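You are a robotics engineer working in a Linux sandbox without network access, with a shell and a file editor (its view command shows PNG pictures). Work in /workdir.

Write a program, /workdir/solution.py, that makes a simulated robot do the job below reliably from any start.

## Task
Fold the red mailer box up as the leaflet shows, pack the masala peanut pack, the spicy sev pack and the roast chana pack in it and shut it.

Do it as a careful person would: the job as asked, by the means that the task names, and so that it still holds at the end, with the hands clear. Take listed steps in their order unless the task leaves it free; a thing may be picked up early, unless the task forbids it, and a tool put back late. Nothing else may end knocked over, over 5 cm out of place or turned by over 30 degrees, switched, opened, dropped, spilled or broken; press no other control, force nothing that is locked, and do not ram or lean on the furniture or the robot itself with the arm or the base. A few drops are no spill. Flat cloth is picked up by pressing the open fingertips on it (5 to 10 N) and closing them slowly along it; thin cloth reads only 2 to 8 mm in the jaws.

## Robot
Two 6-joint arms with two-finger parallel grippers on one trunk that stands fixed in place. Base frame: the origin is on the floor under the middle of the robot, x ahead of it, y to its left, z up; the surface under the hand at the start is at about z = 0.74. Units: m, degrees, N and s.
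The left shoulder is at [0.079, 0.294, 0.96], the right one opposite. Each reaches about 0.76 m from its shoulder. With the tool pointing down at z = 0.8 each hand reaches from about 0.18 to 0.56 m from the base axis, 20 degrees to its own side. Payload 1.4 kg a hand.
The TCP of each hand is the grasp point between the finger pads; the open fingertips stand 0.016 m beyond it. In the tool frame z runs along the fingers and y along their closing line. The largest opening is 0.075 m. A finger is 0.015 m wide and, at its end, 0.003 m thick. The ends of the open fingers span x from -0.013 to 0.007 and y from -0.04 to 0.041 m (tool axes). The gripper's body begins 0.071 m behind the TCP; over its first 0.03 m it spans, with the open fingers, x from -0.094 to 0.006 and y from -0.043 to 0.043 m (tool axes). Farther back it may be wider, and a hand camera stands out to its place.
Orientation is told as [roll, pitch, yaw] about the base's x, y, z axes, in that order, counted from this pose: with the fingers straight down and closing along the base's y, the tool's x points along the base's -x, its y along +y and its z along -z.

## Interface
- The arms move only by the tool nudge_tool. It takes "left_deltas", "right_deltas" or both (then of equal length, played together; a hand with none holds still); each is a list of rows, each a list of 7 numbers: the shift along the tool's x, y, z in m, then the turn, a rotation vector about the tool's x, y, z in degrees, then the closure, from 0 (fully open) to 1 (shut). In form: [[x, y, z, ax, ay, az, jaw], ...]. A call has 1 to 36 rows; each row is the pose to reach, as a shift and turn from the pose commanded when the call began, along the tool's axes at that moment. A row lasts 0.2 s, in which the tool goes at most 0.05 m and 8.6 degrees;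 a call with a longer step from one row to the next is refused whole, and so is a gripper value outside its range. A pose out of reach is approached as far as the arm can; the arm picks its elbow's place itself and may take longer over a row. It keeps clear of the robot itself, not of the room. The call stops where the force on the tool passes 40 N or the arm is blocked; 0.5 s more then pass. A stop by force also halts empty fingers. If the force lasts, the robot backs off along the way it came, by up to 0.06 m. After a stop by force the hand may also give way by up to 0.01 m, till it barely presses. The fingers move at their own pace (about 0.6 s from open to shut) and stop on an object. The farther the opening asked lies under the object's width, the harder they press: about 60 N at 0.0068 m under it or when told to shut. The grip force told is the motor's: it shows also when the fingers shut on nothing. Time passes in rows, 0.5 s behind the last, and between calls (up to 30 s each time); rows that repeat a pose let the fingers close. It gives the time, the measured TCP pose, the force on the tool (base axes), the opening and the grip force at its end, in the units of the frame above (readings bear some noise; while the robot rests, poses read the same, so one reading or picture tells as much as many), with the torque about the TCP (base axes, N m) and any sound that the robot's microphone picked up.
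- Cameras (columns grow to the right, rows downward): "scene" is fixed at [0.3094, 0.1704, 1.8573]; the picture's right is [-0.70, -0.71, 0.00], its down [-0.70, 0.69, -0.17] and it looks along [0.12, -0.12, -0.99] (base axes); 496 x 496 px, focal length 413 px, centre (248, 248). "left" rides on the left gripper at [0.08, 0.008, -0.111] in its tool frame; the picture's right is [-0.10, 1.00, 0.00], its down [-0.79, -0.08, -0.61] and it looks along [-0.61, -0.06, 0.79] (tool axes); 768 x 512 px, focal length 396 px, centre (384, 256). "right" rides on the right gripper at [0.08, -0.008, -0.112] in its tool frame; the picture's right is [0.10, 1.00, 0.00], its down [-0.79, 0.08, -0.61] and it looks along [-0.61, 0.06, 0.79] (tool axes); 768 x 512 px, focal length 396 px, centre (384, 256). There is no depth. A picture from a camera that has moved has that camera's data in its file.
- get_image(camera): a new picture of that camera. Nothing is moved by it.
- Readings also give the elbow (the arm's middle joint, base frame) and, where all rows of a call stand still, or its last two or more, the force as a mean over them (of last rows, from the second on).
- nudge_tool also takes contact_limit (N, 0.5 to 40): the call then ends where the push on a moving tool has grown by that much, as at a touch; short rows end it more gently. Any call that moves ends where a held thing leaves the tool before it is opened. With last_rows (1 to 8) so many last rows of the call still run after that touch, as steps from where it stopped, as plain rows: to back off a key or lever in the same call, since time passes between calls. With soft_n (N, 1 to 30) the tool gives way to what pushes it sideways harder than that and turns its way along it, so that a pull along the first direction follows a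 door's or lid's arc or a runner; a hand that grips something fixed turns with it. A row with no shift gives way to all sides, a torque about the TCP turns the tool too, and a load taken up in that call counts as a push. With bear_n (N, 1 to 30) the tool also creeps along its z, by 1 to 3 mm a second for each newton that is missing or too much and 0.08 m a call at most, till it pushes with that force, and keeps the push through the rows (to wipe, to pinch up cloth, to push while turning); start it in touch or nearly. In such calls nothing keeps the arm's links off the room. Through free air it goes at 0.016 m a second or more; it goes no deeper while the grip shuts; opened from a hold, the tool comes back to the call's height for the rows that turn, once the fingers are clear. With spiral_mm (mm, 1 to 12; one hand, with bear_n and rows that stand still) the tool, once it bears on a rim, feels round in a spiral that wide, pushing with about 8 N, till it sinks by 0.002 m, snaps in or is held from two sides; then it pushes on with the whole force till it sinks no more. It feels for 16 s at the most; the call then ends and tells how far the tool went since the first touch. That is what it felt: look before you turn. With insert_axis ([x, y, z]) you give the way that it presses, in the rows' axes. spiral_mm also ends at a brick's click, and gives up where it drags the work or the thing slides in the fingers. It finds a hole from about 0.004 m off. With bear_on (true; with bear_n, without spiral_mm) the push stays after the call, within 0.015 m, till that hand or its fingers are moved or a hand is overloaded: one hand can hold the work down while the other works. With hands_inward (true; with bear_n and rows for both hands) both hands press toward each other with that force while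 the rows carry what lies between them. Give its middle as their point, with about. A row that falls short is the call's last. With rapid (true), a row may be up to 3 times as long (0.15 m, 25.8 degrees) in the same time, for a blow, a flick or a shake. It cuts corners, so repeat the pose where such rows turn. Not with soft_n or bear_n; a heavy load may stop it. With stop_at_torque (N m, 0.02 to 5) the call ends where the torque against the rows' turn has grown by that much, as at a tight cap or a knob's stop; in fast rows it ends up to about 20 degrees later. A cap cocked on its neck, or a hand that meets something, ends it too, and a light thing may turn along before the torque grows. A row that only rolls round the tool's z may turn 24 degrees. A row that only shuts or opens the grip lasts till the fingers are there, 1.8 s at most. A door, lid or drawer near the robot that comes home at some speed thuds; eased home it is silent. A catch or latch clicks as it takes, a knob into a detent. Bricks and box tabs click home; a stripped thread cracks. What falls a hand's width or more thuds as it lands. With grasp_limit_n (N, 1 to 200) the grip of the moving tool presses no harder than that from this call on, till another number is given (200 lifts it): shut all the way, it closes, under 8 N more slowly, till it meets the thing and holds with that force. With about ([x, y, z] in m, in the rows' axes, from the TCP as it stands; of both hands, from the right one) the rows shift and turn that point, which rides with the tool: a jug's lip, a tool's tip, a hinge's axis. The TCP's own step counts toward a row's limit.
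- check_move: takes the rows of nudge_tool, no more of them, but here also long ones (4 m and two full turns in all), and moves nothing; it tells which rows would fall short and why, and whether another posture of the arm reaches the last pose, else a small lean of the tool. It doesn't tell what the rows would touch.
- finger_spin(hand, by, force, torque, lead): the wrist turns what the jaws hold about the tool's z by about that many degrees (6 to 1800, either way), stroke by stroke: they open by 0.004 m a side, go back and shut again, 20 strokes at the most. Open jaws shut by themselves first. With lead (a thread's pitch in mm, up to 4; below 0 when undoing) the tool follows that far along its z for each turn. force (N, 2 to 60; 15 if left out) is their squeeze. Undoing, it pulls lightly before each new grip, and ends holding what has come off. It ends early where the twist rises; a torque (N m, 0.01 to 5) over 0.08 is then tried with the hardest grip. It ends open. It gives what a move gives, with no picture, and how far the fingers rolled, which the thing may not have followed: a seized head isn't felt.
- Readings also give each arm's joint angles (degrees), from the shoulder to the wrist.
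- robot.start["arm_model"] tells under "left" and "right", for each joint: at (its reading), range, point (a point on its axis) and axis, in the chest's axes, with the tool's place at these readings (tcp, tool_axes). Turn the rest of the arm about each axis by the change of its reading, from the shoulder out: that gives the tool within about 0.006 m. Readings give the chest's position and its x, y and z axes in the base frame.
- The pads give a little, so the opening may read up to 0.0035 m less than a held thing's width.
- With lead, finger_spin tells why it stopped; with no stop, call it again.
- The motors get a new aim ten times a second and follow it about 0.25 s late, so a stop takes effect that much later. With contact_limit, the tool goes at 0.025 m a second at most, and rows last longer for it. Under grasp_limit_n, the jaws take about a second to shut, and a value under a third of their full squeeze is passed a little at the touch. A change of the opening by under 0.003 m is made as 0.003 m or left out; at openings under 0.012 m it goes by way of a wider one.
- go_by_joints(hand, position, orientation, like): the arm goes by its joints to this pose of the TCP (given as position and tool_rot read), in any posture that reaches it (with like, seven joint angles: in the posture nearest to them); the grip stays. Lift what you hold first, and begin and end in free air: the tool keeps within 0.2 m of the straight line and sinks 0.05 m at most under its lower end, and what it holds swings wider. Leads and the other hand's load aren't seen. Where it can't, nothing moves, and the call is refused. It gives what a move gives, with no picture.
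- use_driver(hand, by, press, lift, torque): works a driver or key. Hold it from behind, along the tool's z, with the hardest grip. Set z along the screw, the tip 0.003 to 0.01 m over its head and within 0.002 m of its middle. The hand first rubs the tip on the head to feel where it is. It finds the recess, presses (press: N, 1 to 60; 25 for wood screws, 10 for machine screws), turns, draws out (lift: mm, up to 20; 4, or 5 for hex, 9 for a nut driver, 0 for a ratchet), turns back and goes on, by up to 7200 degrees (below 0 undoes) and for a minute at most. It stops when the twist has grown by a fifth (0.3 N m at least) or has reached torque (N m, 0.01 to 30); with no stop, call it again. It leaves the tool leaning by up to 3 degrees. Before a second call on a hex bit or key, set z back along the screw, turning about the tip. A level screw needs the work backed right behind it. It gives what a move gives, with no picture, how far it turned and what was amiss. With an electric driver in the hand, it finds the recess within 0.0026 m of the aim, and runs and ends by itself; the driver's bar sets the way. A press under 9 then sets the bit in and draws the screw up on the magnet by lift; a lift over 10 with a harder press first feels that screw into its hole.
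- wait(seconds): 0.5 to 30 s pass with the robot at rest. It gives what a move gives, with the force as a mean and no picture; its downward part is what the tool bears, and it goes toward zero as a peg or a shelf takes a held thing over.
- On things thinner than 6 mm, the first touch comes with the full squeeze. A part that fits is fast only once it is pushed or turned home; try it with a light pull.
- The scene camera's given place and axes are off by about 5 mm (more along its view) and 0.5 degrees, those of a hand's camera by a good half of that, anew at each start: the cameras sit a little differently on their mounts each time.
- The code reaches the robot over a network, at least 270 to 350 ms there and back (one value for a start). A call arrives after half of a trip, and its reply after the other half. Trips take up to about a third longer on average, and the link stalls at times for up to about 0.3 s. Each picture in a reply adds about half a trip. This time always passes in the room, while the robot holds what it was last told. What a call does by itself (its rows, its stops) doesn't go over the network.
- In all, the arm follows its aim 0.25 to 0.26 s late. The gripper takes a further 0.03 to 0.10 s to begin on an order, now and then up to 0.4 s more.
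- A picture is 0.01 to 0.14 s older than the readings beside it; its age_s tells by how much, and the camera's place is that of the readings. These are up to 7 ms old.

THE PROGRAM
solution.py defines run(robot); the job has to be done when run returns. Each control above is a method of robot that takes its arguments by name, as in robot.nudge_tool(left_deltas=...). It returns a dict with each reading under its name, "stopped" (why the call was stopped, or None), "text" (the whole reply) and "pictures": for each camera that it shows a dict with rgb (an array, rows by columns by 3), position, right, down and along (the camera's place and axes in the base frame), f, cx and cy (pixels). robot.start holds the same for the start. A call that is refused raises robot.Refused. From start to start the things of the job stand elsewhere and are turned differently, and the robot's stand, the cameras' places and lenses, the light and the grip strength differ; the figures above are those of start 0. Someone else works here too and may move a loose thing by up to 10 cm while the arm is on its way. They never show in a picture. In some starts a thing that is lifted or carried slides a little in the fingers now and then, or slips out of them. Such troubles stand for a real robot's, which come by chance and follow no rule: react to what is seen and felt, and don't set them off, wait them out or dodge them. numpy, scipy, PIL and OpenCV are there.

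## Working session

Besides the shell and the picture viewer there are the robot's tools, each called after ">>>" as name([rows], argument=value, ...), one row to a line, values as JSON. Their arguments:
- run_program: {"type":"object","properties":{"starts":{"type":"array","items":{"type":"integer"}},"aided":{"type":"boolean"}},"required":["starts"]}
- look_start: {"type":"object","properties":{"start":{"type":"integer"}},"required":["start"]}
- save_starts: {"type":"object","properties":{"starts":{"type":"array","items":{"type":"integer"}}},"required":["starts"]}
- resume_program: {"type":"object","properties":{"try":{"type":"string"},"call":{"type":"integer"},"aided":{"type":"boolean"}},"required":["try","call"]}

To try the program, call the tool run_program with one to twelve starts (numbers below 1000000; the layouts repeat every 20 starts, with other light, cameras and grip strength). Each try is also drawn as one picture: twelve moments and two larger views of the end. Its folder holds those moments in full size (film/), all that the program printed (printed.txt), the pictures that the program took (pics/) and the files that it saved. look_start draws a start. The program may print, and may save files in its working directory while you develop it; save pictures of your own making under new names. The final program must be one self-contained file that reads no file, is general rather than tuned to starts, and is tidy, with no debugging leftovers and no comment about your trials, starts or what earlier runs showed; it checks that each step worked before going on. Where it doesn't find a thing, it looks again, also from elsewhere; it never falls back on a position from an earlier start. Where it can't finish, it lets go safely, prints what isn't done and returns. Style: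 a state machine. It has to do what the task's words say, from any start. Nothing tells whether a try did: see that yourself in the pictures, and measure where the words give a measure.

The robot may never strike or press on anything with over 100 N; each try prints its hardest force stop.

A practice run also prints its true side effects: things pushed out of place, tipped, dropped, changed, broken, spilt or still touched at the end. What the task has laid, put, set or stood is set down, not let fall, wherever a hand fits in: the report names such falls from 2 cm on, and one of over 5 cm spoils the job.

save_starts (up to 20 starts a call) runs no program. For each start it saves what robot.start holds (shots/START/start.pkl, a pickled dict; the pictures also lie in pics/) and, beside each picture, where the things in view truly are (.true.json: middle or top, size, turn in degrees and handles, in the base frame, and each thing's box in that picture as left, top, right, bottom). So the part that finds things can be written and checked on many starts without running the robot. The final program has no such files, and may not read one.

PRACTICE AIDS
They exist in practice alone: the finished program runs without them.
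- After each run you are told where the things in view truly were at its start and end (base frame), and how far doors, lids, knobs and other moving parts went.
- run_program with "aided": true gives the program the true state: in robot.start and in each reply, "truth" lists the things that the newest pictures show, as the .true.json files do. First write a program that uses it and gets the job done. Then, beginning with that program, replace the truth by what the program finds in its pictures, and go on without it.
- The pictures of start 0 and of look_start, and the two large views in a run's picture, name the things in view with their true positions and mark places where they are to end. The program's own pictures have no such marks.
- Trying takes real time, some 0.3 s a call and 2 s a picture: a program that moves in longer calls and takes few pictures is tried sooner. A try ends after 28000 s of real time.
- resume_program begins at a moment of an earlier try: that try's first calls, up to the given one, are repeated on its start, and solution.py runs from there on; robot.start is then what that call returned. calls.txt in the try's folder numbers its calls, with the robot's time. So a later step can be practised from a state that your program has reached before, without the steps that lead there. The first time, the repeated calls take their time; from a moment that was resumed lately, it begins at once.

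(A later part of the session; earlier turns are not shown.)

>>> run_program(starts=[44,61,64,65,66,67,68,69,70,71], aided=true)

```text
start 44: the program ran to its end; ended at 800 s after 389 calls; force stops 0; side effects: none; picture: runs/117_start44/film.png
truly, at the start (base frame, m): red mailer box middle [0.435, 0.221, 0.741], turned -56.0 degrees; masala peanut pack middle [0.404, -0.216, 0.757], turned -70.0 degrees; red mailer box inside top [0.438, 0.223, 0.743], turned -56.0 degrees; spicy sev pack middle [0.474, -0.187, 0.757], turned -67.0 degrees; roast chana pack middle [0.544, -0.157, 0.757], turned -64.0 degrees; red mailer box front wall middle [0.361, 0.171, 0.741], turned to 0.0 degrees (shut 90.0, open 0.0); red mailer box right front ear middle [0.426, 0.077, 0.741], turned to -0.0 degrees (shut 90.0, open 0.0); red mailer box left front ear middle [0.298, 0.267, 0.741], turned to -0.0 degrees (shut 90.0, open 0.0); red mailer box right outer wall middle [0.505, 0.117, 0.741], turned to -0.0 degrees (shut 90.0, open 0.0); red mailer box left outer wall middle [0.364, 0.326, 0.741], turned to -0.0 degrees (shut 90.0, open 0.0); red mailer box right wall top middle [0.525, 0.087, 0.741], turned to 0.0 degrees (shut 90.0, open 0.0); red mailer box back wall middle [0.508, 0.271, 0.741], turned to -0.0 degrees (shut 90.0, open 0.0); red mailer box left wall top middle [0.344, 0.355, 0.741], turned to 0.0 degrees (shut 90.0, open 0.0); red mailer box right back ear middle [0.572, 0.175, 0.741], turned to 0.0 degrees (shut 90.0, open 0.0); red mailer box right inner wall middle [0.545, 0.058, 0.741], turned to 0.0 degrees (shut 90.0, open 0.0); red mailer box left back ear middle [0.443, 0.365, 0.741], turned to 0.0 degrees (shut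 90.0, open 0.0)
truly, at the end (base frame, m): red mailer box middle [0.383, 0.194, 0.741], turned -92.0 degrees; masala peanut pack middle [0.404, -0.216, 0.757], turned -70.0 degrees; red mailer box inside top [0.387, 0.194, 0.743], turned -92.0 degrees; spicy sev pack middle [0.474, -0.187, 0.757], turned -67.0 degrees; roast chana pack middle [0.544, -0.157, 0.757], turned -64.0 degrees; red mailer box left lid wing middle [0.475, 0.297, 0.853], turned to -1.3 degrees (shut 90.0, open 0.0); red mailer box left wall top middle [0.386, 0.285, 0.807], turned to 82.8 degrees (shut 90.0, open 0.0); red mailer box left outer wall middle [0.386, 0.288, 0.774], turned to 89.6 degrees (shut 90.0, open 0.0); red mailer box left inner wall middle [0.386, 0.281, 0.775], turned to 96.5 degrees (shut 90.0, open 0.0); red mailer box left back ear middle [0.419, 0.283, 0.774], turned to 89.5 degrees (shut 90.0, open 0.0); pack tray middle [0.474, -0.187, 0.747], turned -67.0 degrees; red mailer box tuck flap middle [0.515, 0.19, 0.925], turned to -0.9 degrees (shut 90.0, open 0.0); red mailer box lid middle [0.471, 0.191, 0.853], turned to -28.7 degrees (shut 90.0, open 0.0); red mailer box right inner wall middle [0.376, 0.006, 0.773], turned to 0.2 degrees (shut 90.0, open 0.0); red mailer box back wall middle [0.441, 0.192, 0.774], turned to 87.5 degrees (shut 90.0, open 0.0); red mailer box front wall middle [0.326, 0.196, 0.774], turned to 88.4 degrees (shut 90.0, open 0.0)
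truly, parts that move: red mailer box front wall turns from 90 (shut) to 0 (open) degrees: 0 at the start, 0 to 150.5 on the way, 88.4 at the end; red mailer box right front ear turns from 90 (shut) to 0 (open) degrees: -0 at the start, -38.9 to 162.4 on the way, 83.7 at the end; red mailer box left front ear turns from 90 (shut) to 0 (open) degrees: -0 at the start, -38.9 to 168.1 on the way, 89.5 at the end; red mailer box right outer wall turns from 90 (shut) to 0 (open) degrees: -0 at the start, -0.9 to 11.3 on the way, 6.1 at the end; red mailer box left outer wall turns from 90 (shut) to 0 (open) degrees: -0 at the start, -0 to 90.4 on the way, 89.6 at the end; red mailer box right wall top turns from 90 (shut) to 0 (open) degrees: 0 at the start, 0 to 38.4 on the way, 32.7 at the end; red mailer box back wall turns from 90 (shut) to 0 (open) degrees: -0 at the start, -0 to 156.8 on the way, 87.5 at the end; red mailer box left wall top turns from 90 (shut) to 0 (open) degrees: 0 at the start, 0 to 97.5 on the way, 82.8 at the end
Trouble while trying to close the right side: stopped in row 12 (right hand): the arm was blocked; the commanded pose is now the measured one
Trouble while trying to close the right side: the right side does not close
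Trouble while trying to close the right side: the right side does not close
Trouble while trying to close the right side: the right side does not close
Trouble while trying to close the right side: the right side does not close
Not done: close the right side, lock the right side, fold the right wing, fold the left wing, fold the tuck flap, crease the tuck flap, pack the masala peanut pack, pack the spicy sev pack, pack the roast chana pack, shut the lid

start 61: the program ran to its end; ended at 948 s after 514 calls; force stops 1, the hardest at 55 N; side effects: none; picture: runs/117_start61/film.png
truly, at the start (base frame, m): red mailer box middle [0.403, 0.152, 0.741], turned -103.0 degrees; masala peanut pack middle [0.361, -0.156, 0.757], turned -99.0 degrees; red mailer box inside top [0.407, 0.151, 0.743], turned -103.0 degrees; spicy sev pack middle [0.436, -0.165, 0.757], turned -96.0 degrees; roast chana pack middle [0.512, -0.173, 0.757], turned -93.0 degrees; red mailer box front wall middle [0.317, 0.171, 0.741], turned to 0.0 degrees (shut 90.0, open 0.0); red mailer box left front ear middle [0.343, 0.283, 0.741], turned to -0.0 degrees (shut 90.0, open 0.0); red mailer box left outer wall middle [0.431, 0.275, 0.741], turned to -0.0 degrees (shut 90.0, open 0.0); red mailer box right front ear middle [0.292, 0.059, 0.741], turned to -0.0 degrees (shut 90.0, open 0.0); red mailer box back wall middle [0.49, 0.132, 0.741], turned to -0.0 degrees (shut 90.0, open 0.0); red mailer box right outer wall middle [0.375, 0.029, 0.741], turned to -0.0 degrees (shut 90.0, open 0.0); red mailer box left wall top middle [0.439, 0.31, 0.741], turned to 0.0 degrees (shut 90.0, open 0.0); red mailer box left back ear middle [0.514, 0.245, 0.741], turned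 to 0.0 degrees (shut 90.0, open 0.0); red mailer box right wall top middle [0.367, -0.006, 0.741], turned to 0.0 degrees (shut 90.0, open 0.0); red mailer box left inner wall middle [0.447, 0.344, 0.741], turned to 0.0 degrees (shut 90.0, open 0.0); red mailer box right back ear middle [0.463, 0.02, 0.741], turned to 0.0 degrees (shut 90.0, open 0.0)
truly, at the end (base frame, m): red mailer box middle [0.411, 0.07, 0.741], turned -63.0 degrees; pack tray middle [0.436, -0.165, 0.747], turned -96.0 degrees; red mailer box right wall top middle [0.451, -0.01, 0.807], turned to 79.9 degrees (shut 90.0, open 0.0); red mailer box right outer wall middle [0.453, -0.013, 0.774], turned to 89.7 degrees (shut 90.0, open 0.0); red mailer box right inner wall middle [0.45, -0.007, 0.776], turned to 99.4 degrees (shut 90.0, open 0.0); red mailer box front wall middle [0.36, 0.044, 0.774], turned to 89.2 degrees (shut 90.0, open 0.0); red mailer box tuck flap middle [0.363, 0.046, 0.773], turned to 88.4 degrees (shut 90.0, open 0.0); red mailer box lid middle [0.411, 0.07, 0.804], turned to 91.2 degrees (shut 90.0, open 0.0); red mailer box left wall top middle [0.37, 0.151, 0.807], turned to 81.7 degrees (shut 90.0, open 0.0); red mailer box left outer wall middle [0.368, 0.154, 0.774], turned to 89.6 degrees (shut 90.0, open 0.0); red mailer box left inner wall middle [0.372, 0.147, 0.776], turned to 97.6 degrees (shut 90.0, open 0.0); red mailer box left lid wing middle [0.374, 0.144, 0.78], turned to 89.5 degrees (shut 90.0, open 0.0); red mailer box back wall middle [0.46, 0.095, 0.774], turned to 91.1 degrees (shut 90.0, open 0.0)
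truly, parts that move: red mailer box front wall turns from 90 (shut) to 0 (open) degrees: 0 at the start, -0.2 to 147.8 on the way, 89.2 at the end; red mailer box left front ear turns from 90 (shut) to 0 (open) degrees: -0 at the start, -29.2 to 168.3 on the way, 89.5 at the end; red mailer box left outer wall turns from 90 (shut) to 0 (open) degrees: -0 at the start, -0 to 90.4 on the way, 89.6 at the end; red mailer box right front ear turns from 90 (shut) to 0 (open) degrees: -0 at the start, -29.2 to 159 on the way, 89.5 at the end; red mailer box back wall turns from 90 (shut) to 0 (open) degrees: -0 at the start, -0 to 160.6 on the way, 91.1 at the end; red mailer box right outer wall turns from 90 (shut) to 0 (open) degrees: -0 at the start, -0 to 90.4 on the way, 89.7 at the end; red mailer box left wall top turns from 90 (shut) to 0 (open) degrees: 0 at the start, -0.1 to 94.8 on the way, 81.7 at the end; red mailer box left back ear turns from 90 (shut) to 0 (open) degrees: 0 at the start, -75.5 to 163.2 on the way, 89.5 at the end
Trouble while trying to shut the lid: stopped in row 4 (right hand): the force on the tool passed its limit at 55 N (the readings are from after the stop); the commanded pose is now the measured one
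The box is folded, packed and shut.

start 64: the program ran to its end; ended at 1071 s after 567 calls; force stops 0; side effects: none; picture: runs/117_start64/film.png
truly, at the start (base frame, m): red mailer box middle [0.435, 0.221, 0.741], turned -56.0 degrees; masala peanut pack middle [0.404, -0.216, 0.757], turned -70.0 degrees; red mailer box inside top [0.438, 0.223, 0.743], turned -56.0 degrees; spicy sev pack middle [0.474, -0.187, 0.757], turned -67.0 degrees; roast chana pack middle [0.544, -0.157, 0.757], turned -64.0 degrees; red mailer box front wall middle [0.361, 0.171, 0.741], turned to 0.0 degrees (shut 90.0, open 0.0); red mailer box left front ear middle [0.298, 0.267, 0.741], turned to -0.0 degrees (shut 90.0, open 0.0); red mailer box right front ear middle [0.426, 0.077, 0.741], turned to -0.0 degrees (shut 90.0, open 0.0); red mailer box left outer wall middle [0.364, 0.326, 0.741], turned to -0.0 degrees (shut 90.0, open 0.0); red mailer box right outer wall middle [0.505, 0.117, 0.741], turned to -0.0 degrees (shut 90.0, open 0.0); red mailer box left wall top middle [0.344, 0.355, 0.741], turned to 0.0 degrees (shut 90.0, open 0.0); red mailer box right wall top middle [0.525, 0.087, 0.741], turned to 0.0 degrees (shut 90.0, open 0.0); red mailer box back wall middle [0.508, 0.271, 0.741], turned to -0.0 degrees (shut 90.0, open 0.0); red mailer box left inner wall middle [0.324, 0.385, 0.741], turned to 0.0 degrees (shut 90.0, open 0.0); red mailer box right inner wall middle [0.545, 0.058, 0.741], turned to 0.0 degrees (shut 90.0, open 0.0); red mailer box left back ear middle [0.443, 0.365, 0.741], turned to 0.0 degrees (shut 90.0, open 0.0)
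truly, at the end (base frame, m): red mailer box middle [0.428, 0.078, 0.741], turned -65.0 degrees; pack tray middle [0.474, -0.187, 0.747], turned -67.0 degrees; red mailer box right wall top middle [0.466, -0.003, 0.807], turned to 80.0 degrees (shut 90.0, open 0.0); red mailer box right outer wall middle [0.467, -0.006, 0.774], turned to 89.7 degrees (shut 90.0, open 0.0); red mailer box right inner wall middle [0.464, 0.0, 0.776], turned to 99.3 degrees (shut 90.0, open 0.0); red mailer box front wall middle [0.376, 0.054, 0.774], turned to 89.5 degrees (shut 90.0, open 0.0); red mailer box left wall top middle [0.389, 0.16, 0.807], turned to 79.6 degrees (shut 90.0, open 0.0); red mailer box tuck flap middle [0.379, 0.055, 0.773], turned to 88.2 degrees (shut 90.0, open 0.0); red mailer box lid middle [0.428, 0.078, 0.804], turned to 91.4 degrees (shut 90.0, open 0.0); red mailer box left outer wall middle [0.388, 0.163, 0.774], turned to 89.7 degrees (shut 90.0, open 0.0); red mailer box left inner wall middle [0.391, 0.156, 0.776], turned to 99.6 degrees (shut 90.0, open 0.0); red mailer box left lid wing middle [0.395, 0.151, 0.78], turned to 95.5 degrees (shut 90.0, open 0.0); red mailer box back wall middle [0.478, 0.102, 0.774], turned to 90.9 degrees (shut 90.0, open 0.0)
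truly, parts that move: red mailer box front wall turns from 90 (shut) to 0 (open) degrees: 0 at the start, 0 to 149.5 on the way, 89.5 at the end; red mailer box left front ear turns from 90 (shut) to 0 (open) degrees: -0 at the start, -36.1 to 166.4 on the way, 89.5 at the end; red mailer box right front ear turns from 90 (shut) to 0 (open) degrees: -0 at the start, -36.1 to 161.8 on the way, 89.5 at the end; red mailer box left outer wall turns from 90 (shut) to 0 (open) degrees: -0 at the start, -0 to 90.4 on the way, 89.7 at the end; red mailer box right outer wall turns from 90 (shut) to 0 (open) degrees: -0 at the start, -0 to 90.4 on the way, 89.7 at the end; red mailer box left wall top turns from 90 (shut) to 0 (open) degrees: 0 at the start, -0.1 to 91.9 on the way, 79.6 at the end; red mailer box right wall top turns from 90 (shut) to 0 (open) degrees: 0 at the start, 0 to 98.6 on the way, 80 at the end; red mailer box back wall turns from 90 (shut) to 0 (open) degrees: -0 at the start, -0 to 157.8 on the way, 90.9 at the end
The box is folded, packed and shut.

start 65: the program ran to its end; ended at 991 s after 507 calls; force stops 1, the hardest at 40 N; side effects: none; picture: runs/117_start65/film.png
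truly, at the start (base frame, m): red mailer box middle [0.392, 0.181, 0.741], turned -56.0 degrees; masala peanut pack middle [0.332, -0.187, 0.757], turned -105.0 degrees; red mailer box inside top [0.396, 0.183, 0.743], turned -56.0 degrees; spicy sev pack middle [0.407, -0.203, 0.757], turned -102.0 degrees; roast chana pack middle [0.481, -0.218, 0.757], turned -99.0 degrees; pack tray middle [0.407, -0.203, 0.747], turned -102.0 degrees; red mailer box front wall middle [0.319, 0.132, 0.741], turned to 0.0 degrees (shut 90.0, open 0.0); red mailer box left front ear middle [0.256, 0.228, 0.741], turned to -0.0 degrees (shut 90.0, open 0.0); red mailer box right front ear middle [0.384, 0.037, 0.741], turned to -0.0 degrees (shut 90.0, open 0.0); red mailer box left outer wall middle [0.322, 0.286, 0.741], turned to -0.0 degrees (shut 90.0, open 0.0); red mailer box right outer wall middle [0.463, 0.076, 0.741], turned to -0.0 degrees (shut 90.0, open 0.0); red mailer box left wall top middle [0.302, 0.315, 0.741], turned to 0.0 degrees (shut 90.0, open 0.0); red mailer box back wall middle [0.467, 0.231, 0.741], turned to -0.0 degrees (shut 90.0, open 0.0); red mailer box right wall top middle [0.483, 0.047, 0.741], turned to 0.0 degrees (shut 90.0, open 0.0); red mailer box right inner wall middle [0.502, 0.017, 0.741], turned to 0.0 degrees (shut 90.0, open 0.0); red mailer box left inner wall middle [0.283, 0.345, 0.741], turned to 0.0 degrees (shut 90.0, open 0.0)
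truly, at the end (base frame, m): red mailer box middle [0.405, 0.062, 0.741], turned -65.0 degrees; pack tray middle [0.407, -0.203, 0.747], turned -102.0 degrees; red mailer box right wall top middle [0.443, -0.02, 0.807], turned to 84.8 degrees (shut 90.0, open 0.0); red mailer box right outer wall middle [0.445, -0.023, 0.774], turned to 89.6 degrees (shut 90.0, open 0.0); red mailer box right inner wall middle [0.442, -0.017, 0.775], turned to 94.6 degrees (shut 90.0, open 0.0); red mailer box right lid wing middle [0.44, -0.01, 0.78], turned to 94.9 degrees (shut 90.0, open 0.0); red mailer box front wall middle [0.354, 0.038, 0.774], turned to 89.2 degrees (shut 90.0, open 0.0); red mailer box tuck flap middle [0.356, 0.039, 0.773], turned to 88.4 degrees (shut 90.0, open 0.0); red mailer box left wall top middle [0.367, 0.143, 0.807], turned to 80.3 degrees (shut 90.0, open 0.0); red mailer box lid middle [0.405, 0.062, 0.804], turned to 91.2 degrees (shut 90.0, open 0.0); red mailer box left outer wall middle [0.366, 0.146, 0.774], turned to 89.7 degrees (shut 90.0, open 0.0); red mailer box left inner wall middle [0.369, 0.14, 0.776], turned to 99.0 degrees (shut 90.0, open 0.0); red mailer box left lid wing middle [0.372, 0.135, 0.78], turned to 92.5 degrees (shut 90.0, open 0.0); red mailer box back wall middle [0.456, 0.085, 0.774], turned to 91.1 degrees (shut 90.0, open 0.0)
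truly, parts that move: red mailer box front wall turns from 90 (shut) to 0 (open) degrees: 0 at the start, 0 to 153.8 on the way, 89.2 at the end; red mailer box left front ear turns from 90 (shut) to 0 (open) degrees: -0 at the start, -51.4 to 161.8 on the way, 89.5 at the end; red mailer box right front ear turns from 90 (shut) to 0 (open) degrees: -0 at the start, -51.4 to 163.2 on the way, 89.5 at the end; red mailer box left outer wall turns from 90 (shut) to 0 (open) degrees: -0 at the start, -0 to 90.4 on the way, 89.7 at the end; red mailer box right outer wall turns from 90 (shut) to 0 (open) degrees: -0 at the start, -0 to 90.4 on the way, 89.6 at the end; red mailer box left wall top turns from 90 (shut) to 0 (open) degrees: 0 at the start, -0.1 to 95.2 on the way, 80.3 at the end; red mailer box back wall turns from 90 (shut) to 0 (open) degrees: -0 at the start, -0 to 159.6 on the way, 91.1 at the end; red mailer box right wall top turns from 90 (shut) to 0 (open) degrees: 0 at the start, 0 to 98.6 on the way, 84.8 at the end
Trouble while trying to prop the lid up: stopped in row 3 (right hand): the force on the tool passed its limit at 40 N (the readings are from after the stop); the commanded pose is now the measured one
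Trouble while trying to fold the back wall: stopped in row 6 (right hand): the arm was blocked (forearm on something outside); the commanded pose is now the measured one
The box is folded, packed and shut.

start 66: the program ran to its end; ended at 996 s after 531 calls; force stops 0; side effects: none; picture: runs/117_start66/film.png
truly, at the start (base frame, m): red mailer box middle [0.41, 0.153, 0.741], turned -103.0 degrees; masala peanut pack middle [0.377, -0.155, 0.757], turned -93.0 degrees; red mailer box inside top [0.414, 0.152, 0.743], turned -103.0 degrees; spicy sev pack middle [0.453, -0.156, 0.757], turned -90.0 degrees; roast chana pack middle [0.529, -0.156, 0.757], turned -87.0 degrees; red mailer box front wall middle [0.324, 0.172, 0.741], turned to 0.0 degrees (shut 90.0, open 0.0); red mailer box right front ear middle [0.299, 0.06, 0.741], turned to -0.0 degrees (shut 90.0, open 0.0); red mailer box right outer wall middle [0.382, 0.03, 0.741], turned to -0.0 degrees (shut 90.0, open 0.0); red mailer box right wall top middle [0.374, -0.005, 0.741], turned to 0.0 degrees (shut 90.0, open 0.0); red mailer box left front ear middle [0.35, 0.284, 0.741], turned to -0.0 degrees (shut 90.0, open 0.0); red mailer box right inner wall middle [0.367, -0.04, 0.741], turned to 0.0 degrees (shut 90.0, open 0.0); red mailer box back wall middle [0.497, 0.133, 0.741], turned to -0.0 degrees (shut 90.0, open 0.0); red mailer box right back ear middle [0.47, 0.021, 0.741], turned to 0.0 degrees (shut 90.0, open 0.0); red mailer box left outer wall middle [0.438, 0.275, 0.741], turned to -0.0 degrees (shut 90.0, open 0.0); pack tray middle [0.453, -0.156, 0.747], turned -90.0 degrees; red mailer box left wall top middle [0.446, 0.31, 0.741], turned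 to 0.0 degrees (shut 90.0, open 0.0)
truly, at the end (base frame, m): red mailer box middle [0.412, 0.075, 0.741], turned -64.0 degrees; pack tray middle [0.453, -0.156, 0.747], turned -90.0 degrees; red mailer box right wall top middle [0.451, -0.006, 0.807], turned to 84.1 degrees (shut 90.0, open 0.0); red mailer box right outer wall middle [0.453, -0.009, 0.774], turned to 89.6 degrees (shut 90.0, open 0.0); red mailer box right inner wall middle [0.45, -0.002, 0.775], turned to 95.2 degrees (shut 90.0, open 0.0); red mailer box right lid wing middle [0.449, 0.003, 0.78], turned to 91.7 degrees (shut 90.0, open 0.0); red mailer box front wall middle [0.361, 0.05, 0.774], turned to 89.3 degrees (shut 90.0, open 0.0); red mailer box left wall top middle [0.372, 0.156, 0.807], turned to 80.7 degrees (shut 90.0, open 0.0); red mailer box tuck flap middle [0.363, 0.052, 0.773], turned to 88.4 degrees (shut 90.0, open 0.0); red mailer box left outer wall middle [0.371, 0.159, 0.774], turned to 89.6 degrees (shut 90.0, open 0.0); red mailer box lid middle [0.412, 0.075, 0.804], turned to 91.2 degrees (shut 90.0, open 0.0); red mailer box left inner wall middle [0.374, 0.153, 0.776], turned to 98.5 degrees (shut 90.0, open 0.0); red mailer box left lid wing middle [0.377, 0.15, 0.78], turned to 89.1 degrees (shut 90.0, open 0.0); red mailer box back wall middle [0.462, 0.1, 0.774], turned to 91.1 degrees (shut 90.0, open 0.0)
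truly, parts that move: red mailer box front wall turns from 90 (shut) to 0 (open) degrees: 0 at the start, 0 to 157.6 on the way, 89.3 at the end; red mailer box right front ear turns from 90 (shut) to 0 (open) degrees: -0 at the start, -64.2 to 160.9 on the way, 89.5 at the end; red mailer box right outer wall turns from 90 (shut) to 0 (open) degrees: -0 at the start, -0 to 90.4 on the way, 89.6 at the end; red mailer box right wall top turns from 90 (shut) to 0 (open) degrees: 0 at the start, 0 to 98.5 on the way, 84.1 at the end; red mailer box left front ear turns from 90 (shut) to 0 (open) degrees: -0 at the start, -64.2 to 164.9 on the way, 89.5 at the end; red mailer box right inner wall turns from 90 (shut) to 0 (open) degrees: 0 at the start, 0 to 104.7 on the way, 95.2 at the end; red mailer box back wall turns from 90 (shut) to 0 (open) degrees: -0 at the start, -0 to 160 on the way, 91.1 at the end; red mailer box right back ear turns from 90 (shut) to 0 (open) degrees: 0 at the start, -74.5 to 171.3 on the way, 89.5 at the end
Trouble while trying to pack the spicy sev pack: the fingers do not get down beside the spicy sev pack
The box is folded, packed and shut.

start 67: the program ran to its end; ended at 1379 s after 722 calls; force stops 2, the hardest at 78 N; side effects: none; picture: runs/117_start67/film.png
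truly, at the start (base frame, m): red mailer box middle [0.391, 0.178, 0.741], turned -72.0 degrees; masala peanut pack middle [0.331, -0.153, 0.757], turned -117.0 degrees; red mailer box inside top [0.395, 0.18, 0.743], turned -72.0 degrees; spicy sev pack middle [0.401, -0.184, 0.757], turned -114.0 degrees; roast chana pack middle [0.47, -0.215, 0.757], turned -111.0 degrees; red mailer box front wall middle [0.306, 0.151, 0.741], turned to 0.0 degrees (shut 90.0, open 0.0); pack tray middle [0.401, -0.184, 0.747], turned -114.0 degrees; red mailer box right front ear middle [0.343, 0.042, 0.741], turned to -0.0 degrees (shut 90.0, open 0.0); red mailer box left front ear middle [0.272, 0.261, 0.741], turned to -0.0 degrees (shut 90.0, open 0.0); red mailer box right outer wall middle [0.43, 0.059, 0.741], turned to -0.0 degrees (shut 90.0, open 0.0); red mailer box left outer wall middle [0.352, 0.298, 0.741], turned to -0.0 degrees (shut 90.0, open 0.0); red mailer box right inner wall middle [0.451, -0.009, 0.741], turned to 0.0 degrees (shut 90.0, open 0.0); red mailer box right wall top middle [0.441, 0.024, 0.741], turned to 0.0 degrees (shut 90.0, open 0.0); red mailer box back wall middle [0.476, 0.206, 0.741], turned to -0.0 degrees (shut 90.0, open 0.0); red mailer box left wall top middle [0.341, 0.333, 0.741], turned to 0.0 degrees (shut 90.0, open 0.0); red mailer box right back ear middle [0.51, 0.096, 0.741], turned to 0.0 degrees (shut 90.0, open 0.0)
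truly, at the end (base frame, m): red mailer box middle [0.411, 0.074, 0.741], turned -72.0 degrees; pack tray middle [0.401, -0.184, 0.747], turned -114.0 degrees; red mailer box right wall top middle [0.439, -0.011, 0.807], turned to 80.4 degrees (shut 90.0, open 0.0); red mailer box right outer wall middle [0.44, -0.015, 0.774], turned to 89.6 degrees (shut 90.0, open 0.0); red mailer box right inner wall middle [0.438, -0.008, 0.776], turned to 98.8 degrees (shut 90.0, open 0.0); red mailer box left wall top middle [0.383, 0.16, 0.807], turned to 83.0 degrees (shut 90.0, open 0.0); red mailer box left outer wall middle [0.382, 0.163, 0.774], turned to 89.6 degrees (shut 90.0, open 0.0); red mailer box front wall middle [0.357, 0.057, 0.774], turned to 89.2 degrees (shut 90.0, open 0.0); red mailer box tuck flap middle [0.36, 0.058, 0.773], turned to 88.5 degrees (shut 90.0, open 0.0); red mailer box left inner wall middle [0.384, 0.156, 0.775], turned to 96.3 degrees (shut 90.0, open 0.0); red mailer box left lid wing middle [0.387, 0.151, 0.78], turned to 93.9 degrees (shut 90.0, open 0.0); red mailer box lid middle [0.411, 0.074, 0.804], turned to 91.2 degrees (shut 90.0, open 0.0); red mailer box back wall middle [0.464, 0.092, 0.774], turned to 91.1 degrees (shut 90.0, open 0.0)
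truly, parts that move: red mailer box front wall turns from 90 (shut) to 0 (open) degrees: 0 at the start, -0.2 to 153.5 on the way, 89.2 at the end; red mailer box right front ear turns from 90 (shut) to 0 (open) degrees: -0 at the start, -49.3 to 166.1 on the way, 89.5 at the end; red mailer box left front ear turns from 90 (shut) to 0 (open) degrees: -0 at the start, -49.3 to 163.6 on the way, 89.5 at the end; red mailer box right outer wall turns from 90 (shut) to 0 (open) degrees: -0 at the start, -0 to 90.4 on the way, 89.6 at the end; red mailer box left outer wall turns from 90 (shut) to 0 (open) degrees: -0 at the start, -0 to 90.4 on the way, 89.6 at the end; red mailer box right inner wall turns from 90 (shut) to 0 (open) degrees: 0 at the start, 0 to 107.5 on the way, 98.8 at the end; red mailer box right wall top turns from 90 (shut) to 0 (open) degrees: 0 at the start, 0 to 98.2 on the way, 80.4 at the end; red mailer box back wall turns from 90 (shut) to 0 (open) degrees: -0 at the start, -0 to 160.5 on the way, 91.1 at the end
Trouble while trying to shut the lid: the finger has slid off the right side
Trouble while trying to open the lid again: stopped in row 26 (right hand): the force on the tool passed its limit at 70 N (the readings are from after the stop); the commanded pose is now the measured one
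Trouble while trying to fold the left wing: stopped in row 3 (left hand): the held thing left the tool; the commanded pose is now the measured one
Trouble while trying to shut the lid: stopped in row 4 (right hand): the force on the tool passed its limit at 78 N (the readings are from after the stop); the commanded pose is now the measured one
The box is folded, packed and shut.

start 68: the program ran to its end; ended at 1039 s after 537 calls; force stops 0; side effects: none; picture: runs/117_start68/film.png
truly, at the start (base frame, m): red mailer box middle [0.362, 0.205, 0.741], turned -72.0 degrees; masala peanut pack middle [0.357, -0.185, 0.757], turned -97.0 degrees; red mailer box inside top [0.366, 0.207, 0.743], turned -72.0 degrees; spicy sev pack middle [0.433, -0.19, 0.757], turned -94.0 degrees; roast chana pack middle [0.509, -0.195, 0.757], turned -91.0 degrees; pack tray middle [0.433, -0.19, 0.747], turned -94.0 degrees; red mailer box right front ear middle [0.314, 0.069, 0.741], turned to -0.0 degrees (shut 90.0, open 0.0); red mailer box front wall middle [0.277, 0.178, 0.741], turned to 0.0 degrees (shut 90.0, open 0.0); red mailer box right inner wall middle [0.423, 0.018, 0.741], turned to 0.0 degrees (shut 90.0, open 0.0); red mailer box right outer wall middle [0.401, 0.086, 0.741], turned to -0.0 degrees (shut 90.0, open 0.0); red mailer box right wall top middle [0.412, 0.052, 0.741], turned to 0.0 degrees (shut 90.0, open 0.0); red mailer box left front ear middle [0.243, 0.287, 0.741], turned to -0.0 degrees (shut 90.0, open 0.0); red mailer box right back ear middle [0.481, 0.124, 0.741], turned to 0.0 degrees (shut 90.0, open 0.0); red mailer box back wall middle [0.446, 0.233, 0.741], turned to -0.0 degrees (shut 90.0, open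 0.0); red mailer box left outer wall middle [0.322, 0.325, 0.741], turned to -0.0 degrees (shut 90.0, open 0.0); red mailer box left wall top middle [0.311, 0.359, 0.741], turned to 0.0 degrees (shut 90.0, open 0.0)
truly, at the end (base frame, m): red mailer box middle [0.412, 0.078, 0.741], turned -64.0 degrees; pack tray middle [0.433, -0.19, 0.747], turned -94.0 degrees; red mailer box right wall top middle [0.452, -0.002, 0.807], turned to 80.6 degrees (shut 90.0, open 0.0); red mailer box right outer wall middle [0.454, -0.005, 0.774], turned to 89.6 degrees (shut 90.0, open 0.0); red mailer box right inner wall middle [0.451, 0.001, 0.776], turned to 98.7 degrees (shut 90.0, open 0.0); red mailer box front wall middle [0.361, 0.053, 0.774], turned to 89.3 degrees (shut 90.0, open 0.0); red mailer box left wall top middle [0.372, 0.159, 0.807], turned to 80.6 degrees (shut 90.0, open 0.0); red mailer box tuck flap middle [0.364, 0.054, 0.773], turned to 88.1 degrees (shut 90.0, open 0.0); red mailer box lid middle [0.413, 0.079, 0.804], turned to 91.5 degrees (shut 90.0, open 0.0); red mailer box left outer wall middle [0.371, 0.162, 0.774], turned to 89.6 degrees (shut 90.0, open 0.0); red mailer box left inner wall middle [0.374, 0.156, 0.776], turned to 98.7 degrees (shut 90.0, open 0.0); red mailer box left lid wing middle [0.378, 0.151, 0.78], turned to 93.5 degrees (shut 90.0, open 0.0); red mailer box back wall middle [0.462, 0.103, 0.774], turned to 90.9 degrees (shut 90.0, open 0.0)
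truly, parts that move: red mailer box right front ear turns from 90 (shut) to 0 (open) degrees: -0 at the start, -75.9 to 163 on the way, 89.5 at the end; red mailer box front wall turns from 90 (shut) to 0 (open) degrees: 0 at the start, 0 to 160.7 on the way, 89.3 at the end; red mailer box right inner wall turns from 90 (shut) to 0 (open) degrees: 0 at the start, 0 to 111 on the way, 98.7 at the end; red mailer box right outer wall turns from 90 (shut) to 0 (open) degrees: -0 at the start, -0 to 90.4 on the way, 89.6 at the end; red mailer box right wall top turns from 90 (shut) to 0 (open) degrees: 0 at the start, -0.1 to 98.2 on the way, 80.6 at the end; red mailer box left front ear turns from 90 (shut) to 0 (open) degrees: -0 at the start, -75.9 to 163.8 on the way, 89.5 at the end; red mailer box right back ear turns from 90 (shut) to 0 (open) degrees: 0 at the start, -75.3 to 172 on the way, 89.5 at the end; red mailer box back wall turns from 90 (shut) to 0 (open) degrees: -0 at the start, -0 to 160.5 on the way, 90.9 at the end
The box is folded, packed and shut.

start 69: the program ran to its end; ended at 934 s after 482 calls; force stops 0; side effects: none; picture: runs/117_start69/film.png
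truly, at the start (base frame, m): red mailer box middle [0.394, 0.195, 0.741], turned -77.0 degrees; masala peanut pack middle [0.349, -0.173, 0.757], turned -79.0 degrees; red mailer box inside top [0.398, 0.196, 0.743], turned -77.0 degrees; spicy sev pack middle [0.422, -0.155, 0.757], turned -76.0 degrees; roast chana pack middle [0.496, -0.136, 0.757], turned -73.0 degrees; red mailer box front wall middle [0.307, 0.176, 0.741], turned to 0.0 degrees (shut 90.0, open 0.0); pack tray middle [0.422, -0.155, 0.747], turned -76.0 degrees; red mailer box left front ear middle [0.283, 0.288, 0.741], turned to -0.0 degrees (shut 90.0, open 0.0); red mailer box right front ear middle [0.334, 0.064, 0.741], turned to -0.0 degrees (shut 90.0, open 0.0); red mailer box left outer wall middle [0.366, 0.318, 0.741], turned to -0.0 degrees (shut 90.0, open 0.0); red mailer box back wall middle [0.481, 0.215, 0.741], turned to -0.0 degrees (shut 90.0, open 0.0); red mailer box right outer wall middle [0.422, 0.072, 0.741], turned to -0.0 degrees (shut 90.0, open 0.0); red mailer box right inner wall middle [0.437, 0.003, 0.741], turned to 0.0 degrees (shut 90.0, open 0.0); red mailer box left wall top middle [0.358, 0.353, 0.741], turned to 0.0 degrees (shut 90.0, open 0.0); red mailer box right wall top middle [0.43, 0.037, 0.741], turned to 0.0 degrees (shut 90.0, open 0.0); red mailer box left back ear middle [0.454, 0.327, 0.741], turned to 0.0 degrees (shut 90.0, open 0.0)
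truly, at the end (base frame, m): red mailer box middle [0.42, 0.07, 0.741], turned -65.0 degrees; pack tray middle [0.422, -0.155, 0.747], turned -76.0 degrees; red mailer box right wall top middle [0.458, -0.012, 0.807], turned to 87.3 degrees (shut 90.0, open 0.0); red mailer box right outer wall middle [0.459, -0.015, 0.774], turned to 89.6 degrees (shut 90.0, open 0.0); red mailer box right inner wall middle [0.456, -0.008, 0.775], turned to 92.0 degrees (shut 90.0, open 0.0); red mailer box right lid wing middle [0.455, -0.003, 0.78], turned to 93.6 degrees (shut 90.0, open 0.0); red mailer box front wall middle [0.369, 0.046, 0.774], turned to 89.2 degrees (shut 90.0, open 0.0); red mailer box tuck flap middle [0.371, 0.047, 0.773], turned to 88.4 degrees (shut 90.0, open 0.0); red mailer box left wall top middle [0.382, 0.152, 0.807], turned to 79.2 degrees (shut 90.0, open 0.0); red mailer box lid middle [0.42, 0.07, 0.804], turned to 91.2 degrees (shut 90.0, open 0.0); red mailer box left outer wall middle [0.381, 0.155, 0.774], turned to 89.7 degrees (shut 90.0, open 0.0); red mailer box left inner wall middle [0.384, 0.149, 0.776], turned to 100.1 degrees (shut 90.0, open 0.0); red mailer box left lid wing middle [0.388, 0.143, 0.78], turned to 94.1 degrees (shut 90.0, open 0.0); red mailer box back wall middle [0.471, 0.093, 0.774], turned to 91.1 degrees (shut 90.0, open 0.0)
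truly, parts that move: red mailer box front wall turns from 90 (shut) to 0 (open) degrees: 0 at the start, -0.1 to 150.4 on the way, 89.2 at the end; red mailer box left front ear turns from 90 (shut) to 0 (open) degrees: -0 at the start, -39.7 to 163.5 on the way, 89.5 at the end; red mailer box right front ear turns from 90 (shut) to 0 (open) degrees: -0 at the start, -39.7 to 159.1 on the way, 89.5 at the end; red mailer box left outer wall turns from 90 (shut) to 0 (open) degrees: -0 at the start, -0 to 90.4 on the way, 89.7 at the end; red mailer box back wall turns from 90 (shut) to 0 (open) degrees: -0 at the start, -0 to 160 on the way, 91.1 at the end; red mailer box right outer wall turns from 90 (shut) to 0 (open) degrees: -0 at the start, -0 to 90.4 on the way, 89.6 at the end; red mailer box right inner wall turns from 90 (shut) to 0 (open) degrees: 0 at the start, 0 to 106.9 on the way, 92 at the end; red mailer box left wall top turns from 90 (shut) to 0 (open) degrees: 0 at the start, 0 to 88.7 on the way, 79.2 at the end
The box is folded, packed and shut.

start 70: the program ran to its end; ended at 1036 s after 527 calls; force stops 0; side effects: none; picture: runs/117_start70/film.png
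truly, at the start (base frame, m): red mailer box middle [0.404, 0.214, 0.741], turned -123.0 degrees; masala peanut pack middle [0.332, -0.206, 0.757], turned -82.0 degrees; red mailer box inside top [0.407, 0.212, 0.743], turned -123.0 degrees; spicy sev pack middle [0.407, -0.191, 0.757], turned -79.0 degrees; roast chana pack middle [0.481, -0.176, 0.757], turned -76.0 degrees; red mailer box right outer wall middle [0.335, 0.108, 0.741], turned to -0.0 degrees (shut 90.0, open 0.0); red mailer box right wall top middle [0.315, 0.078, 0.741], turned to 0.0 degrees (shut 90.0, open 0.0); red mailer box right front ear middle [0.267, 0.166, 0.741], turned to -0.0 degrees (shut 90.0, open 0.0); red mailer box right inner wall middle [0.296, 0.049, 0.741], turned to 0.0 degrees (shut 90.0, open 0.0); red mailer box right back ear middle [0.414, 0.07, 0.741], turned to 0.0 degrees (shut 90.0, open 0.0); red mailer box front wall middle [0.329, 0.262, 0.741], turned to 0.0 degrees (shut 90.0, open 0.0); red mailer box back wall middle [0.478, 0.165, 0.741], turned to -0.0 degrees (shut 90.0, open 0.0); red mailer box right lid wing middle [0.493, 0.029, 0.741], turned to 0.0 degrees (shut 90.0, open 0.0); red mailer box lid middle [0.551, 0.117, 0.741], turned to -0.0 degrees (shut 90.0, open 0.0); red mailer box left front ear middle [0.393, 0.358, 0.741], turned to -0.0 degrees (shut 90.0, open 0.0); red mailer box left outer wall middle [0.472, 0.319, 0.741], turned to -0.0 degrees (shut 90.0, open 0.0)
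truly, at the end (base frame, m): red mailer box middle [0.406, 0.068, 0.741], turned -65.0 degrees; pack tray middle [0.407, -0.191, 0.747], turned -79.0 degrees; red mailer box right wall top middle [0.444, -0.014, 0.807], turned to 82.8 degrees (shut 90.0, open 0.0); red mailer box right outer wall middle [0.446, -0.017, 0.774], turned to 89.6 degrees (shut 90.0, open 0.0); red mailer box right inner wall middle [0.443, -0.011, 0.775], turned to 96.5 degrees (shut 90.0, open 0.0); red mailer box right lid wing middle [0.441, -0.005, 0.78], turned to 94.3 degrees (shut 90.0, open 0.0); red mailer box front wall middle [0.355, 0.044, 0.774], turned to 89.3 degrees (shut 90.0, open 0.0); red mailer box tuck flap middle [0.357, 0.045, 0.773], turned to 88.3 degrees (shut 90.0, open 0.0); red mailer box left wall top middle [0.368, 0.149, 0.807], turned to 81.4 degrees (shut 90.0, open 0.0); red mailer box lid middle [0.407, 0.068, 0.804], turned to 91.3 degrees (shut 90.0, open 0.0); red mailer box left outer wall middle [0.367, 0.152, 0.774], turned to 89.6 degrees (shut 90.0, open 0.0); red mailer box left inner wall middle [0.37, 0.146, 0.776], turned to 97.9 degrees (shut 90.0, open 0.0); red mailer box left lid wing middle [0.373, 0.142, 0.78], turned to 91.3 degrees (shut 90.0, open 0.0); red mailer box back wall middle [0.457, 0.091, 0.774], turned to 91.1 degrees (shut 90.0, open 0.0)
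truly, parts that move: red mailer box right outer wall turns from 90 (shut) to 0 (open) degrees: -0 at the start, -0 to 90.4 on the way, 89.6 at the end; red mailer box right wall top turns from 90 (shut) to 0 (open) degrees: 0 at the start, 0 to 98.5 on the way, 82.8 at the end; red mailer box right front ear turns from 90 (shut) to 0 (open) degrees: -0 at the start, -76.4 to 166.7 on the way, 89.5 at the end; red mailer box right inner wall turns from 90 (shut) to 0 (open) degrees: 0 at the start, 0 to 110.5 on the way, 96.5 at the end; red mailer box right back ear turns from 90 (shut) to 0 (open) degrees: 0 at the start, -73.8 to 161 on the way, 89.5 at the end; red mailer box front wall turns from 90 (shut) to 0 (open) degrees: 0 at the start, 0 to 160.8 on the way, 89.3 at the end; red mailer box back wall turns from 90 (shut) to 0 (open) degrees: -0 at the start, -0 to 160 on the way, 91.1 at the end; red mailer box right lid wing turns from 90 (shut) to 0 (open) degrees: 0 at the start, 0 to 167.7 on the way, 94.3 at the end
The box is folded, packed and shut.

start 71: the program ran to its end; ended at 907 s after 473 calls; force stops 0; side effects: none; picture: runs/117_start71/film.png
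truly, at the start (base frame, m): red mailer box middle [0.419, 0.224, 0.741], turned -64.0 degrees; masala peanut pack middle [0.362, -0.146, 0.757], turned -105.0 degrees; red mailer box inside top [0.423, 0.226, 0.743], turned -64.0 degrees; spicy sev pack middle [0.436, -0.162, 0.757], turned -102.0 degrees; roast chana pack middle [0.51, -0.178, 0.757], turned -99.0 degrees; red mailer box front wall middle [0.34, 0.185, 0.741], turned to 0.0 degrees (shut 90.0, open 0.0); red mailer box right front ear middle [0.391, 0.082, 0.741], turned to -0.0 degrees (shut 90.0, open 0.0); pack tray middle [0.436, -0.162, 0.747], turned -102.0 degrees; red mailer box left front ear middle [0.29, 0.288, 0.741], turned to -0.0 degrees (shut 90.0, open 0.0); red mailer box right outer wall middle [0.475, 0.111, 0.741], turned to -0.0 degrees (shut 90.0, open 0.0); red mailer box right wall top middle [0.491, 0.079, 0.741], turned to 0.0 degrees (shut 90.0, open 0.0); red mailer box left outer wall middle [0.364, 0.337, 0.741], turned to -0.0 degrees (shut 90.0, open 0.0); red mailer box right inner wall middle [0.506, 0.047, 0.741], turned to 0.0 degrees (shut 90.0, open 0.0); red mailer box back wall middle [0.499, 0.263, 0.741], turned to -0.0 degrees (shut 90.0, open 0.0); red mailer box left wall top middle [0.348, 0.369, 0.741], turned to 0.0 degrees (shut 90.0, open 0.0); red mailer box right back ear middle [0.549, 0.159, 0.741], turned to 0.0 degrees (shut 90.0, open 0.0)
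truly, at the end (base frame, m): red mailer box middle [0.412, 0.063, 0.741], turned -64.0 degrees; pack tray middle [0.436, -0.162, 0.747], turned -102.0 degrees; red mailer box right wall top middle [0.45, -0.018, 0.807], turned to 80.9 degrees (shut 90.0, open 0.0); red mailer box right outer wall middle [0.452, -0.021, 0.774], turned to 89.6 degrees (shut 90.0, open 0.0); red mailer box right inner wall middle [0.449, -0.015, 0.776], turned to 98.4 degrees (shut 90.0, open 0.0); red mailer box right lid wing middle [0.448, -0.01, 0.78], turned to 91.0 degrees (shut 90.0, open 0.0); red mailer box front wall middle [0.36, 0.038, 0.774], turned to 89.2 degrees (shut 90.0, open 0.0); red mailer box tuck flap middle [0.363, 0.04, 0.773], turned to 88.4 degrees (shut 90.0, open 0.0); red mailer box left wall top middle [0.373, 0.144, 0.807], turned to 81.3 degrees (shut 90.0, open 0.0); red mailer box lid middle [0.412, 0.063, 0.804], turned to 91.2 degrees (shut 90.0, open 0.0); red mailer box left outer wall middle [0.371, 0.147, 0.774], turned to 89.6 degrees (shut 90.0, open 0.0); red mailer box left inner wall middle [0.374, 0.141, 0.776], turned to 98.0 degrees (shut 90.0, open 0.0); red mailer box left lid wing middle [0.377, 0.137, 0.78], turned to 91.0 degrees (shut 90.0, open 0.0); red mailer box back wall middle [0.462, 0.087, 0.774], turned to 91.1 degrees (shut 90.0, open 0.0)
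truly, parts that move: red mailer box front wall turns from 90 (shut) to 0 (open) degrees: 0 at the start, 0 to 160.9 on the way, 89.2 at the end; red mailer box right front ear turns from 90 (shut) to 0 (open) degrees: -0 at the start, -76.5 to 163.3 on the way, 89.5 at the end; red mailer box left front ear turns from 90 (shut) to 0 (open) degrees: -0 at the start, -76.5 to 162.6 on the way, 89.5 at the end; red mailer box right outer wall turns from 90 (shut) to 0 (open) degrees: -0 at the start, -0 to 90.4 on the way, 89.6 at the end; red mailer box right wall top turns from 90 (shut) to 0 (open) degrees: 0 at the start, 0 to 98.6 on the way, 80.9 at the end; red mailer box left outer wall turns from 90 (shut) to 0 (open) degrees: -0 at the start, -0 to 90.4 on the way, 89.6 at the end; red mailer box right inner wall turns from 90 (shut) to 0 (open) degrees: 0 at the start, 0 to 111.3 on the way, 98.4 at the end; red mailer box back wall turns from 90 (shut) to 0 (open) degrees: -0 at the start, -0 to 160.2 on the way, 91.1 at the end
The box is folded, packed and shut.
```

```bash
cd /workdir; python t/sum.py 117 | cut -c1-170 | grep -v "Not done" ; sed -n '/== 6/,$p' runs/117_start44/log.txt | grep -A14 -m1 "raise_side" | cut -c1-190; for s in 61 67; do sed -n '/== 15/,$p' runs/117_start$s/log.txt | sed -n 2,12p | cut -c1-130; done
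```

```text
117_start44 FAIL 0 1 2 3 4 5 6 B 6 B 6 B 6 B 6 B #244Rbe84(68) #252roll_side:540e74 
   close the right side: stopped in row 12 (right hand): the arm was blocked; the commanded pose is now the measured one #262Ri23(-0) 
   close the right side: the right side does not close 
   close the right side: the right side does not close 
   close the right side: the right side does not close 
   close the right side: the right side does not close 
117_start61 OK 0 1 2 3 4 5 6 7 8 9 10 11 12 13 14 15 B 15 #459lean:156e55 
   shut the lid: stopped in row 4 (right hand): the force on the tool passed its limit at 55 N (the readings are from after #510tuck77(88)
117_start64 OK 0 1 2 3 4 5 6 7 8 9 10 11 12 13 14 15 15 15 15
117_start65 OK 0 1 B 1 2 3 B 4 5 6 7 8 9 10 11 12 13 14 15 #61flick:353e65 
   prop the lid up: stopped in row 3 (right hand): the force on the tool passed its limit at 40 N (the readings are from af 
   fold the back wall: stopped in row 6 (right hand): the arm was blocked (forearm on something outside); the commanded pos
117_start66 OK 0 1 2 3 4 5 6 7 8 8 9 10 11 12 13 B 13 14 15 
   pack the spicy sev pack: the fingers do not get down beside the spicy sev pack #458Rw100(92)
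117_start67 OK 0 1 2 3 4 5 6 7 8 8 9 10 11 12 13 14 15 B 15 B B B 9 B 11 15 B 15 #400pose[12.  5.  0.] #430Lw90(77) #496lean:156e54 
   shut the lid: the finger has slid off the right side #540shut:920e32 #541shut:921e31 #548pose[9. 3. 0.] 
   open the lid again: stopped in row 26 (right hand): the force on the tool passed its limit at 70 N (the readings are fro #595lid-24(-16) #600pose[17. 10.  0.] #600tuck
   fold the left wing: stopped in row 3 (left hand): the held thing left the tool; the commanded pose is now the measured o #651lean:156e54 
   shut the lid: stopped in row 4 (right hand): the force on the tool passed its limit at 78 N (the readings are from after #663pose[10.  6.  1.] #668pose[29. 22.  0.] lo
117_start68 OK 0 1 2 2 3 4 5 6 7 8 8 9 10 11 12 13 14 15 #104overfold:318e35
117_start69 OK plain
117_start70 OK 0 1 2 3 4 5 6 7 8 8 9 10 11 12 13 14 15 #291lean:156e55
117_start71 OK plain
s #245 raise_side:506/close_side:585 r at[  20 -274   68] e[ 0  1 -2] w0
m #246 raise_side:508/close_side:585 l at[ 4 92 29] e[-1  1 -1] w9
m #247 raise_side:509/close_side:585 r at[  -2 -207   28] e[-2 -2  0] w0
m #248 raise_side:510/close_side:585 l at[ 5 85 25] e[-1 -1  0] w9
m #249 raise_side:511/close_side:585 r at[ -1 -81 121] e[-1  5  3] w75
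m #250 raise_side:513/close_side:585 r at[ -5 -48  77] e[-5 -3 -8] w75
m #251 raise_side:514/close_side:585 r at[  1 -57  43] e[ -7 -13  -9] w72
  ! 252 roll_side:540/close_side:586 {'stopped': 'stopped in row 12 (right hand): the arm was blocked; the commanded pose is now the measured one', 'stopped in row 12 (right hand)': 'the arm
m #252 roll_side:540/close_side:586 r at[   4 -140   37] e[ -4 -74  26] w40
  PRINT Trouble while trying to close the right side: stopped in row 12 (right hand): the arm was blocked; the commanded pose is now the measured one
== 99 back off #252 t516 real815
j #254 back_off:173 l (19.0,) w18.9
j #256 back_off:173 r (45.4,) w45.3
m #257 back_off:179 l at[ -9  91 198] e[-2  0 -2] w19
m #258 back_off:179 r at[ -17 -133  200] e[ 1 -1  0] w45
s #452 hover:137/over_side:602 r at[ 15 -91 106] e[ 0 -1  1] w16
L #454 confirm:133/hover:138 sr 0.96 [413  68  26] d[ 3.2 -2.5 -1. ] Rt86(80) Ri94(99)
m #455 touch_top:595/hold_side:822 r at[ 15 -97  65] e[0 0 9] w16
m #456 hold_side:823/shut:914 r at[ 12 -96  73] e[-3  1 -7] w16
m #457 touch_top:595/hold_side:824 r at[ 16 -94  66] e[ 1 -1 10] w16
m #458 lean:156/hold_side:825 r at[ 15 -97  63] e[-1 -3 -3] w16
  ! 459 lean:156/hold_side:826 {'stopped': 'stopped in row 4 (right hand): the force on the tool passed its limit at 55 N (the rea
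m #459 lean:156/hold_side:826 r at[ -12 -113    7] e[-27 -16 -55] w16
  PRINT Trouble while trying to shut the lid: stopped in row 4 (right hand): the force on the tool passed its limit at 55 N (the r
== 99 back off #459 t853 real1325
j #461 back_off:173 l (75.0,) w74.5
s #489 hover:137/over_side:602 r at[ 12 -91 107] e[-3 -1  2] w16
L #491 confirm:133/hover:138 sr 0.95 [411  68  27] d[ 2.6 -0.8  0.7] Rt86(80) Ri94(99)
m #492 touch_top:595/hold_side:822 r at[ 14 -97  64] e[-1  0  8] w16
m #493 hold_side:823/shut:914 r at[ 12 -97  72] e[-3  0 -8] w16
m #494 touch_top:595/hold_side:824 r at[ 15 -95  64] e[ 0 -2  8] w16
m #495 lean:156/hold_side:825 r at[ 14 -97  61] e[-1 -2 -3] w16
m #496 lean:156/hold_side:826 r at[ -14 -114    7] e[-29 -18 -54] w16
  PRINT Trouble while trying to shut the lid: the finger has slid off the right side
== 99 back off #496 t950 real1413
j #498 back_off:173 l (75.0,) w74.5
j #500 back_off:173 r (26.1,) w26.0
```

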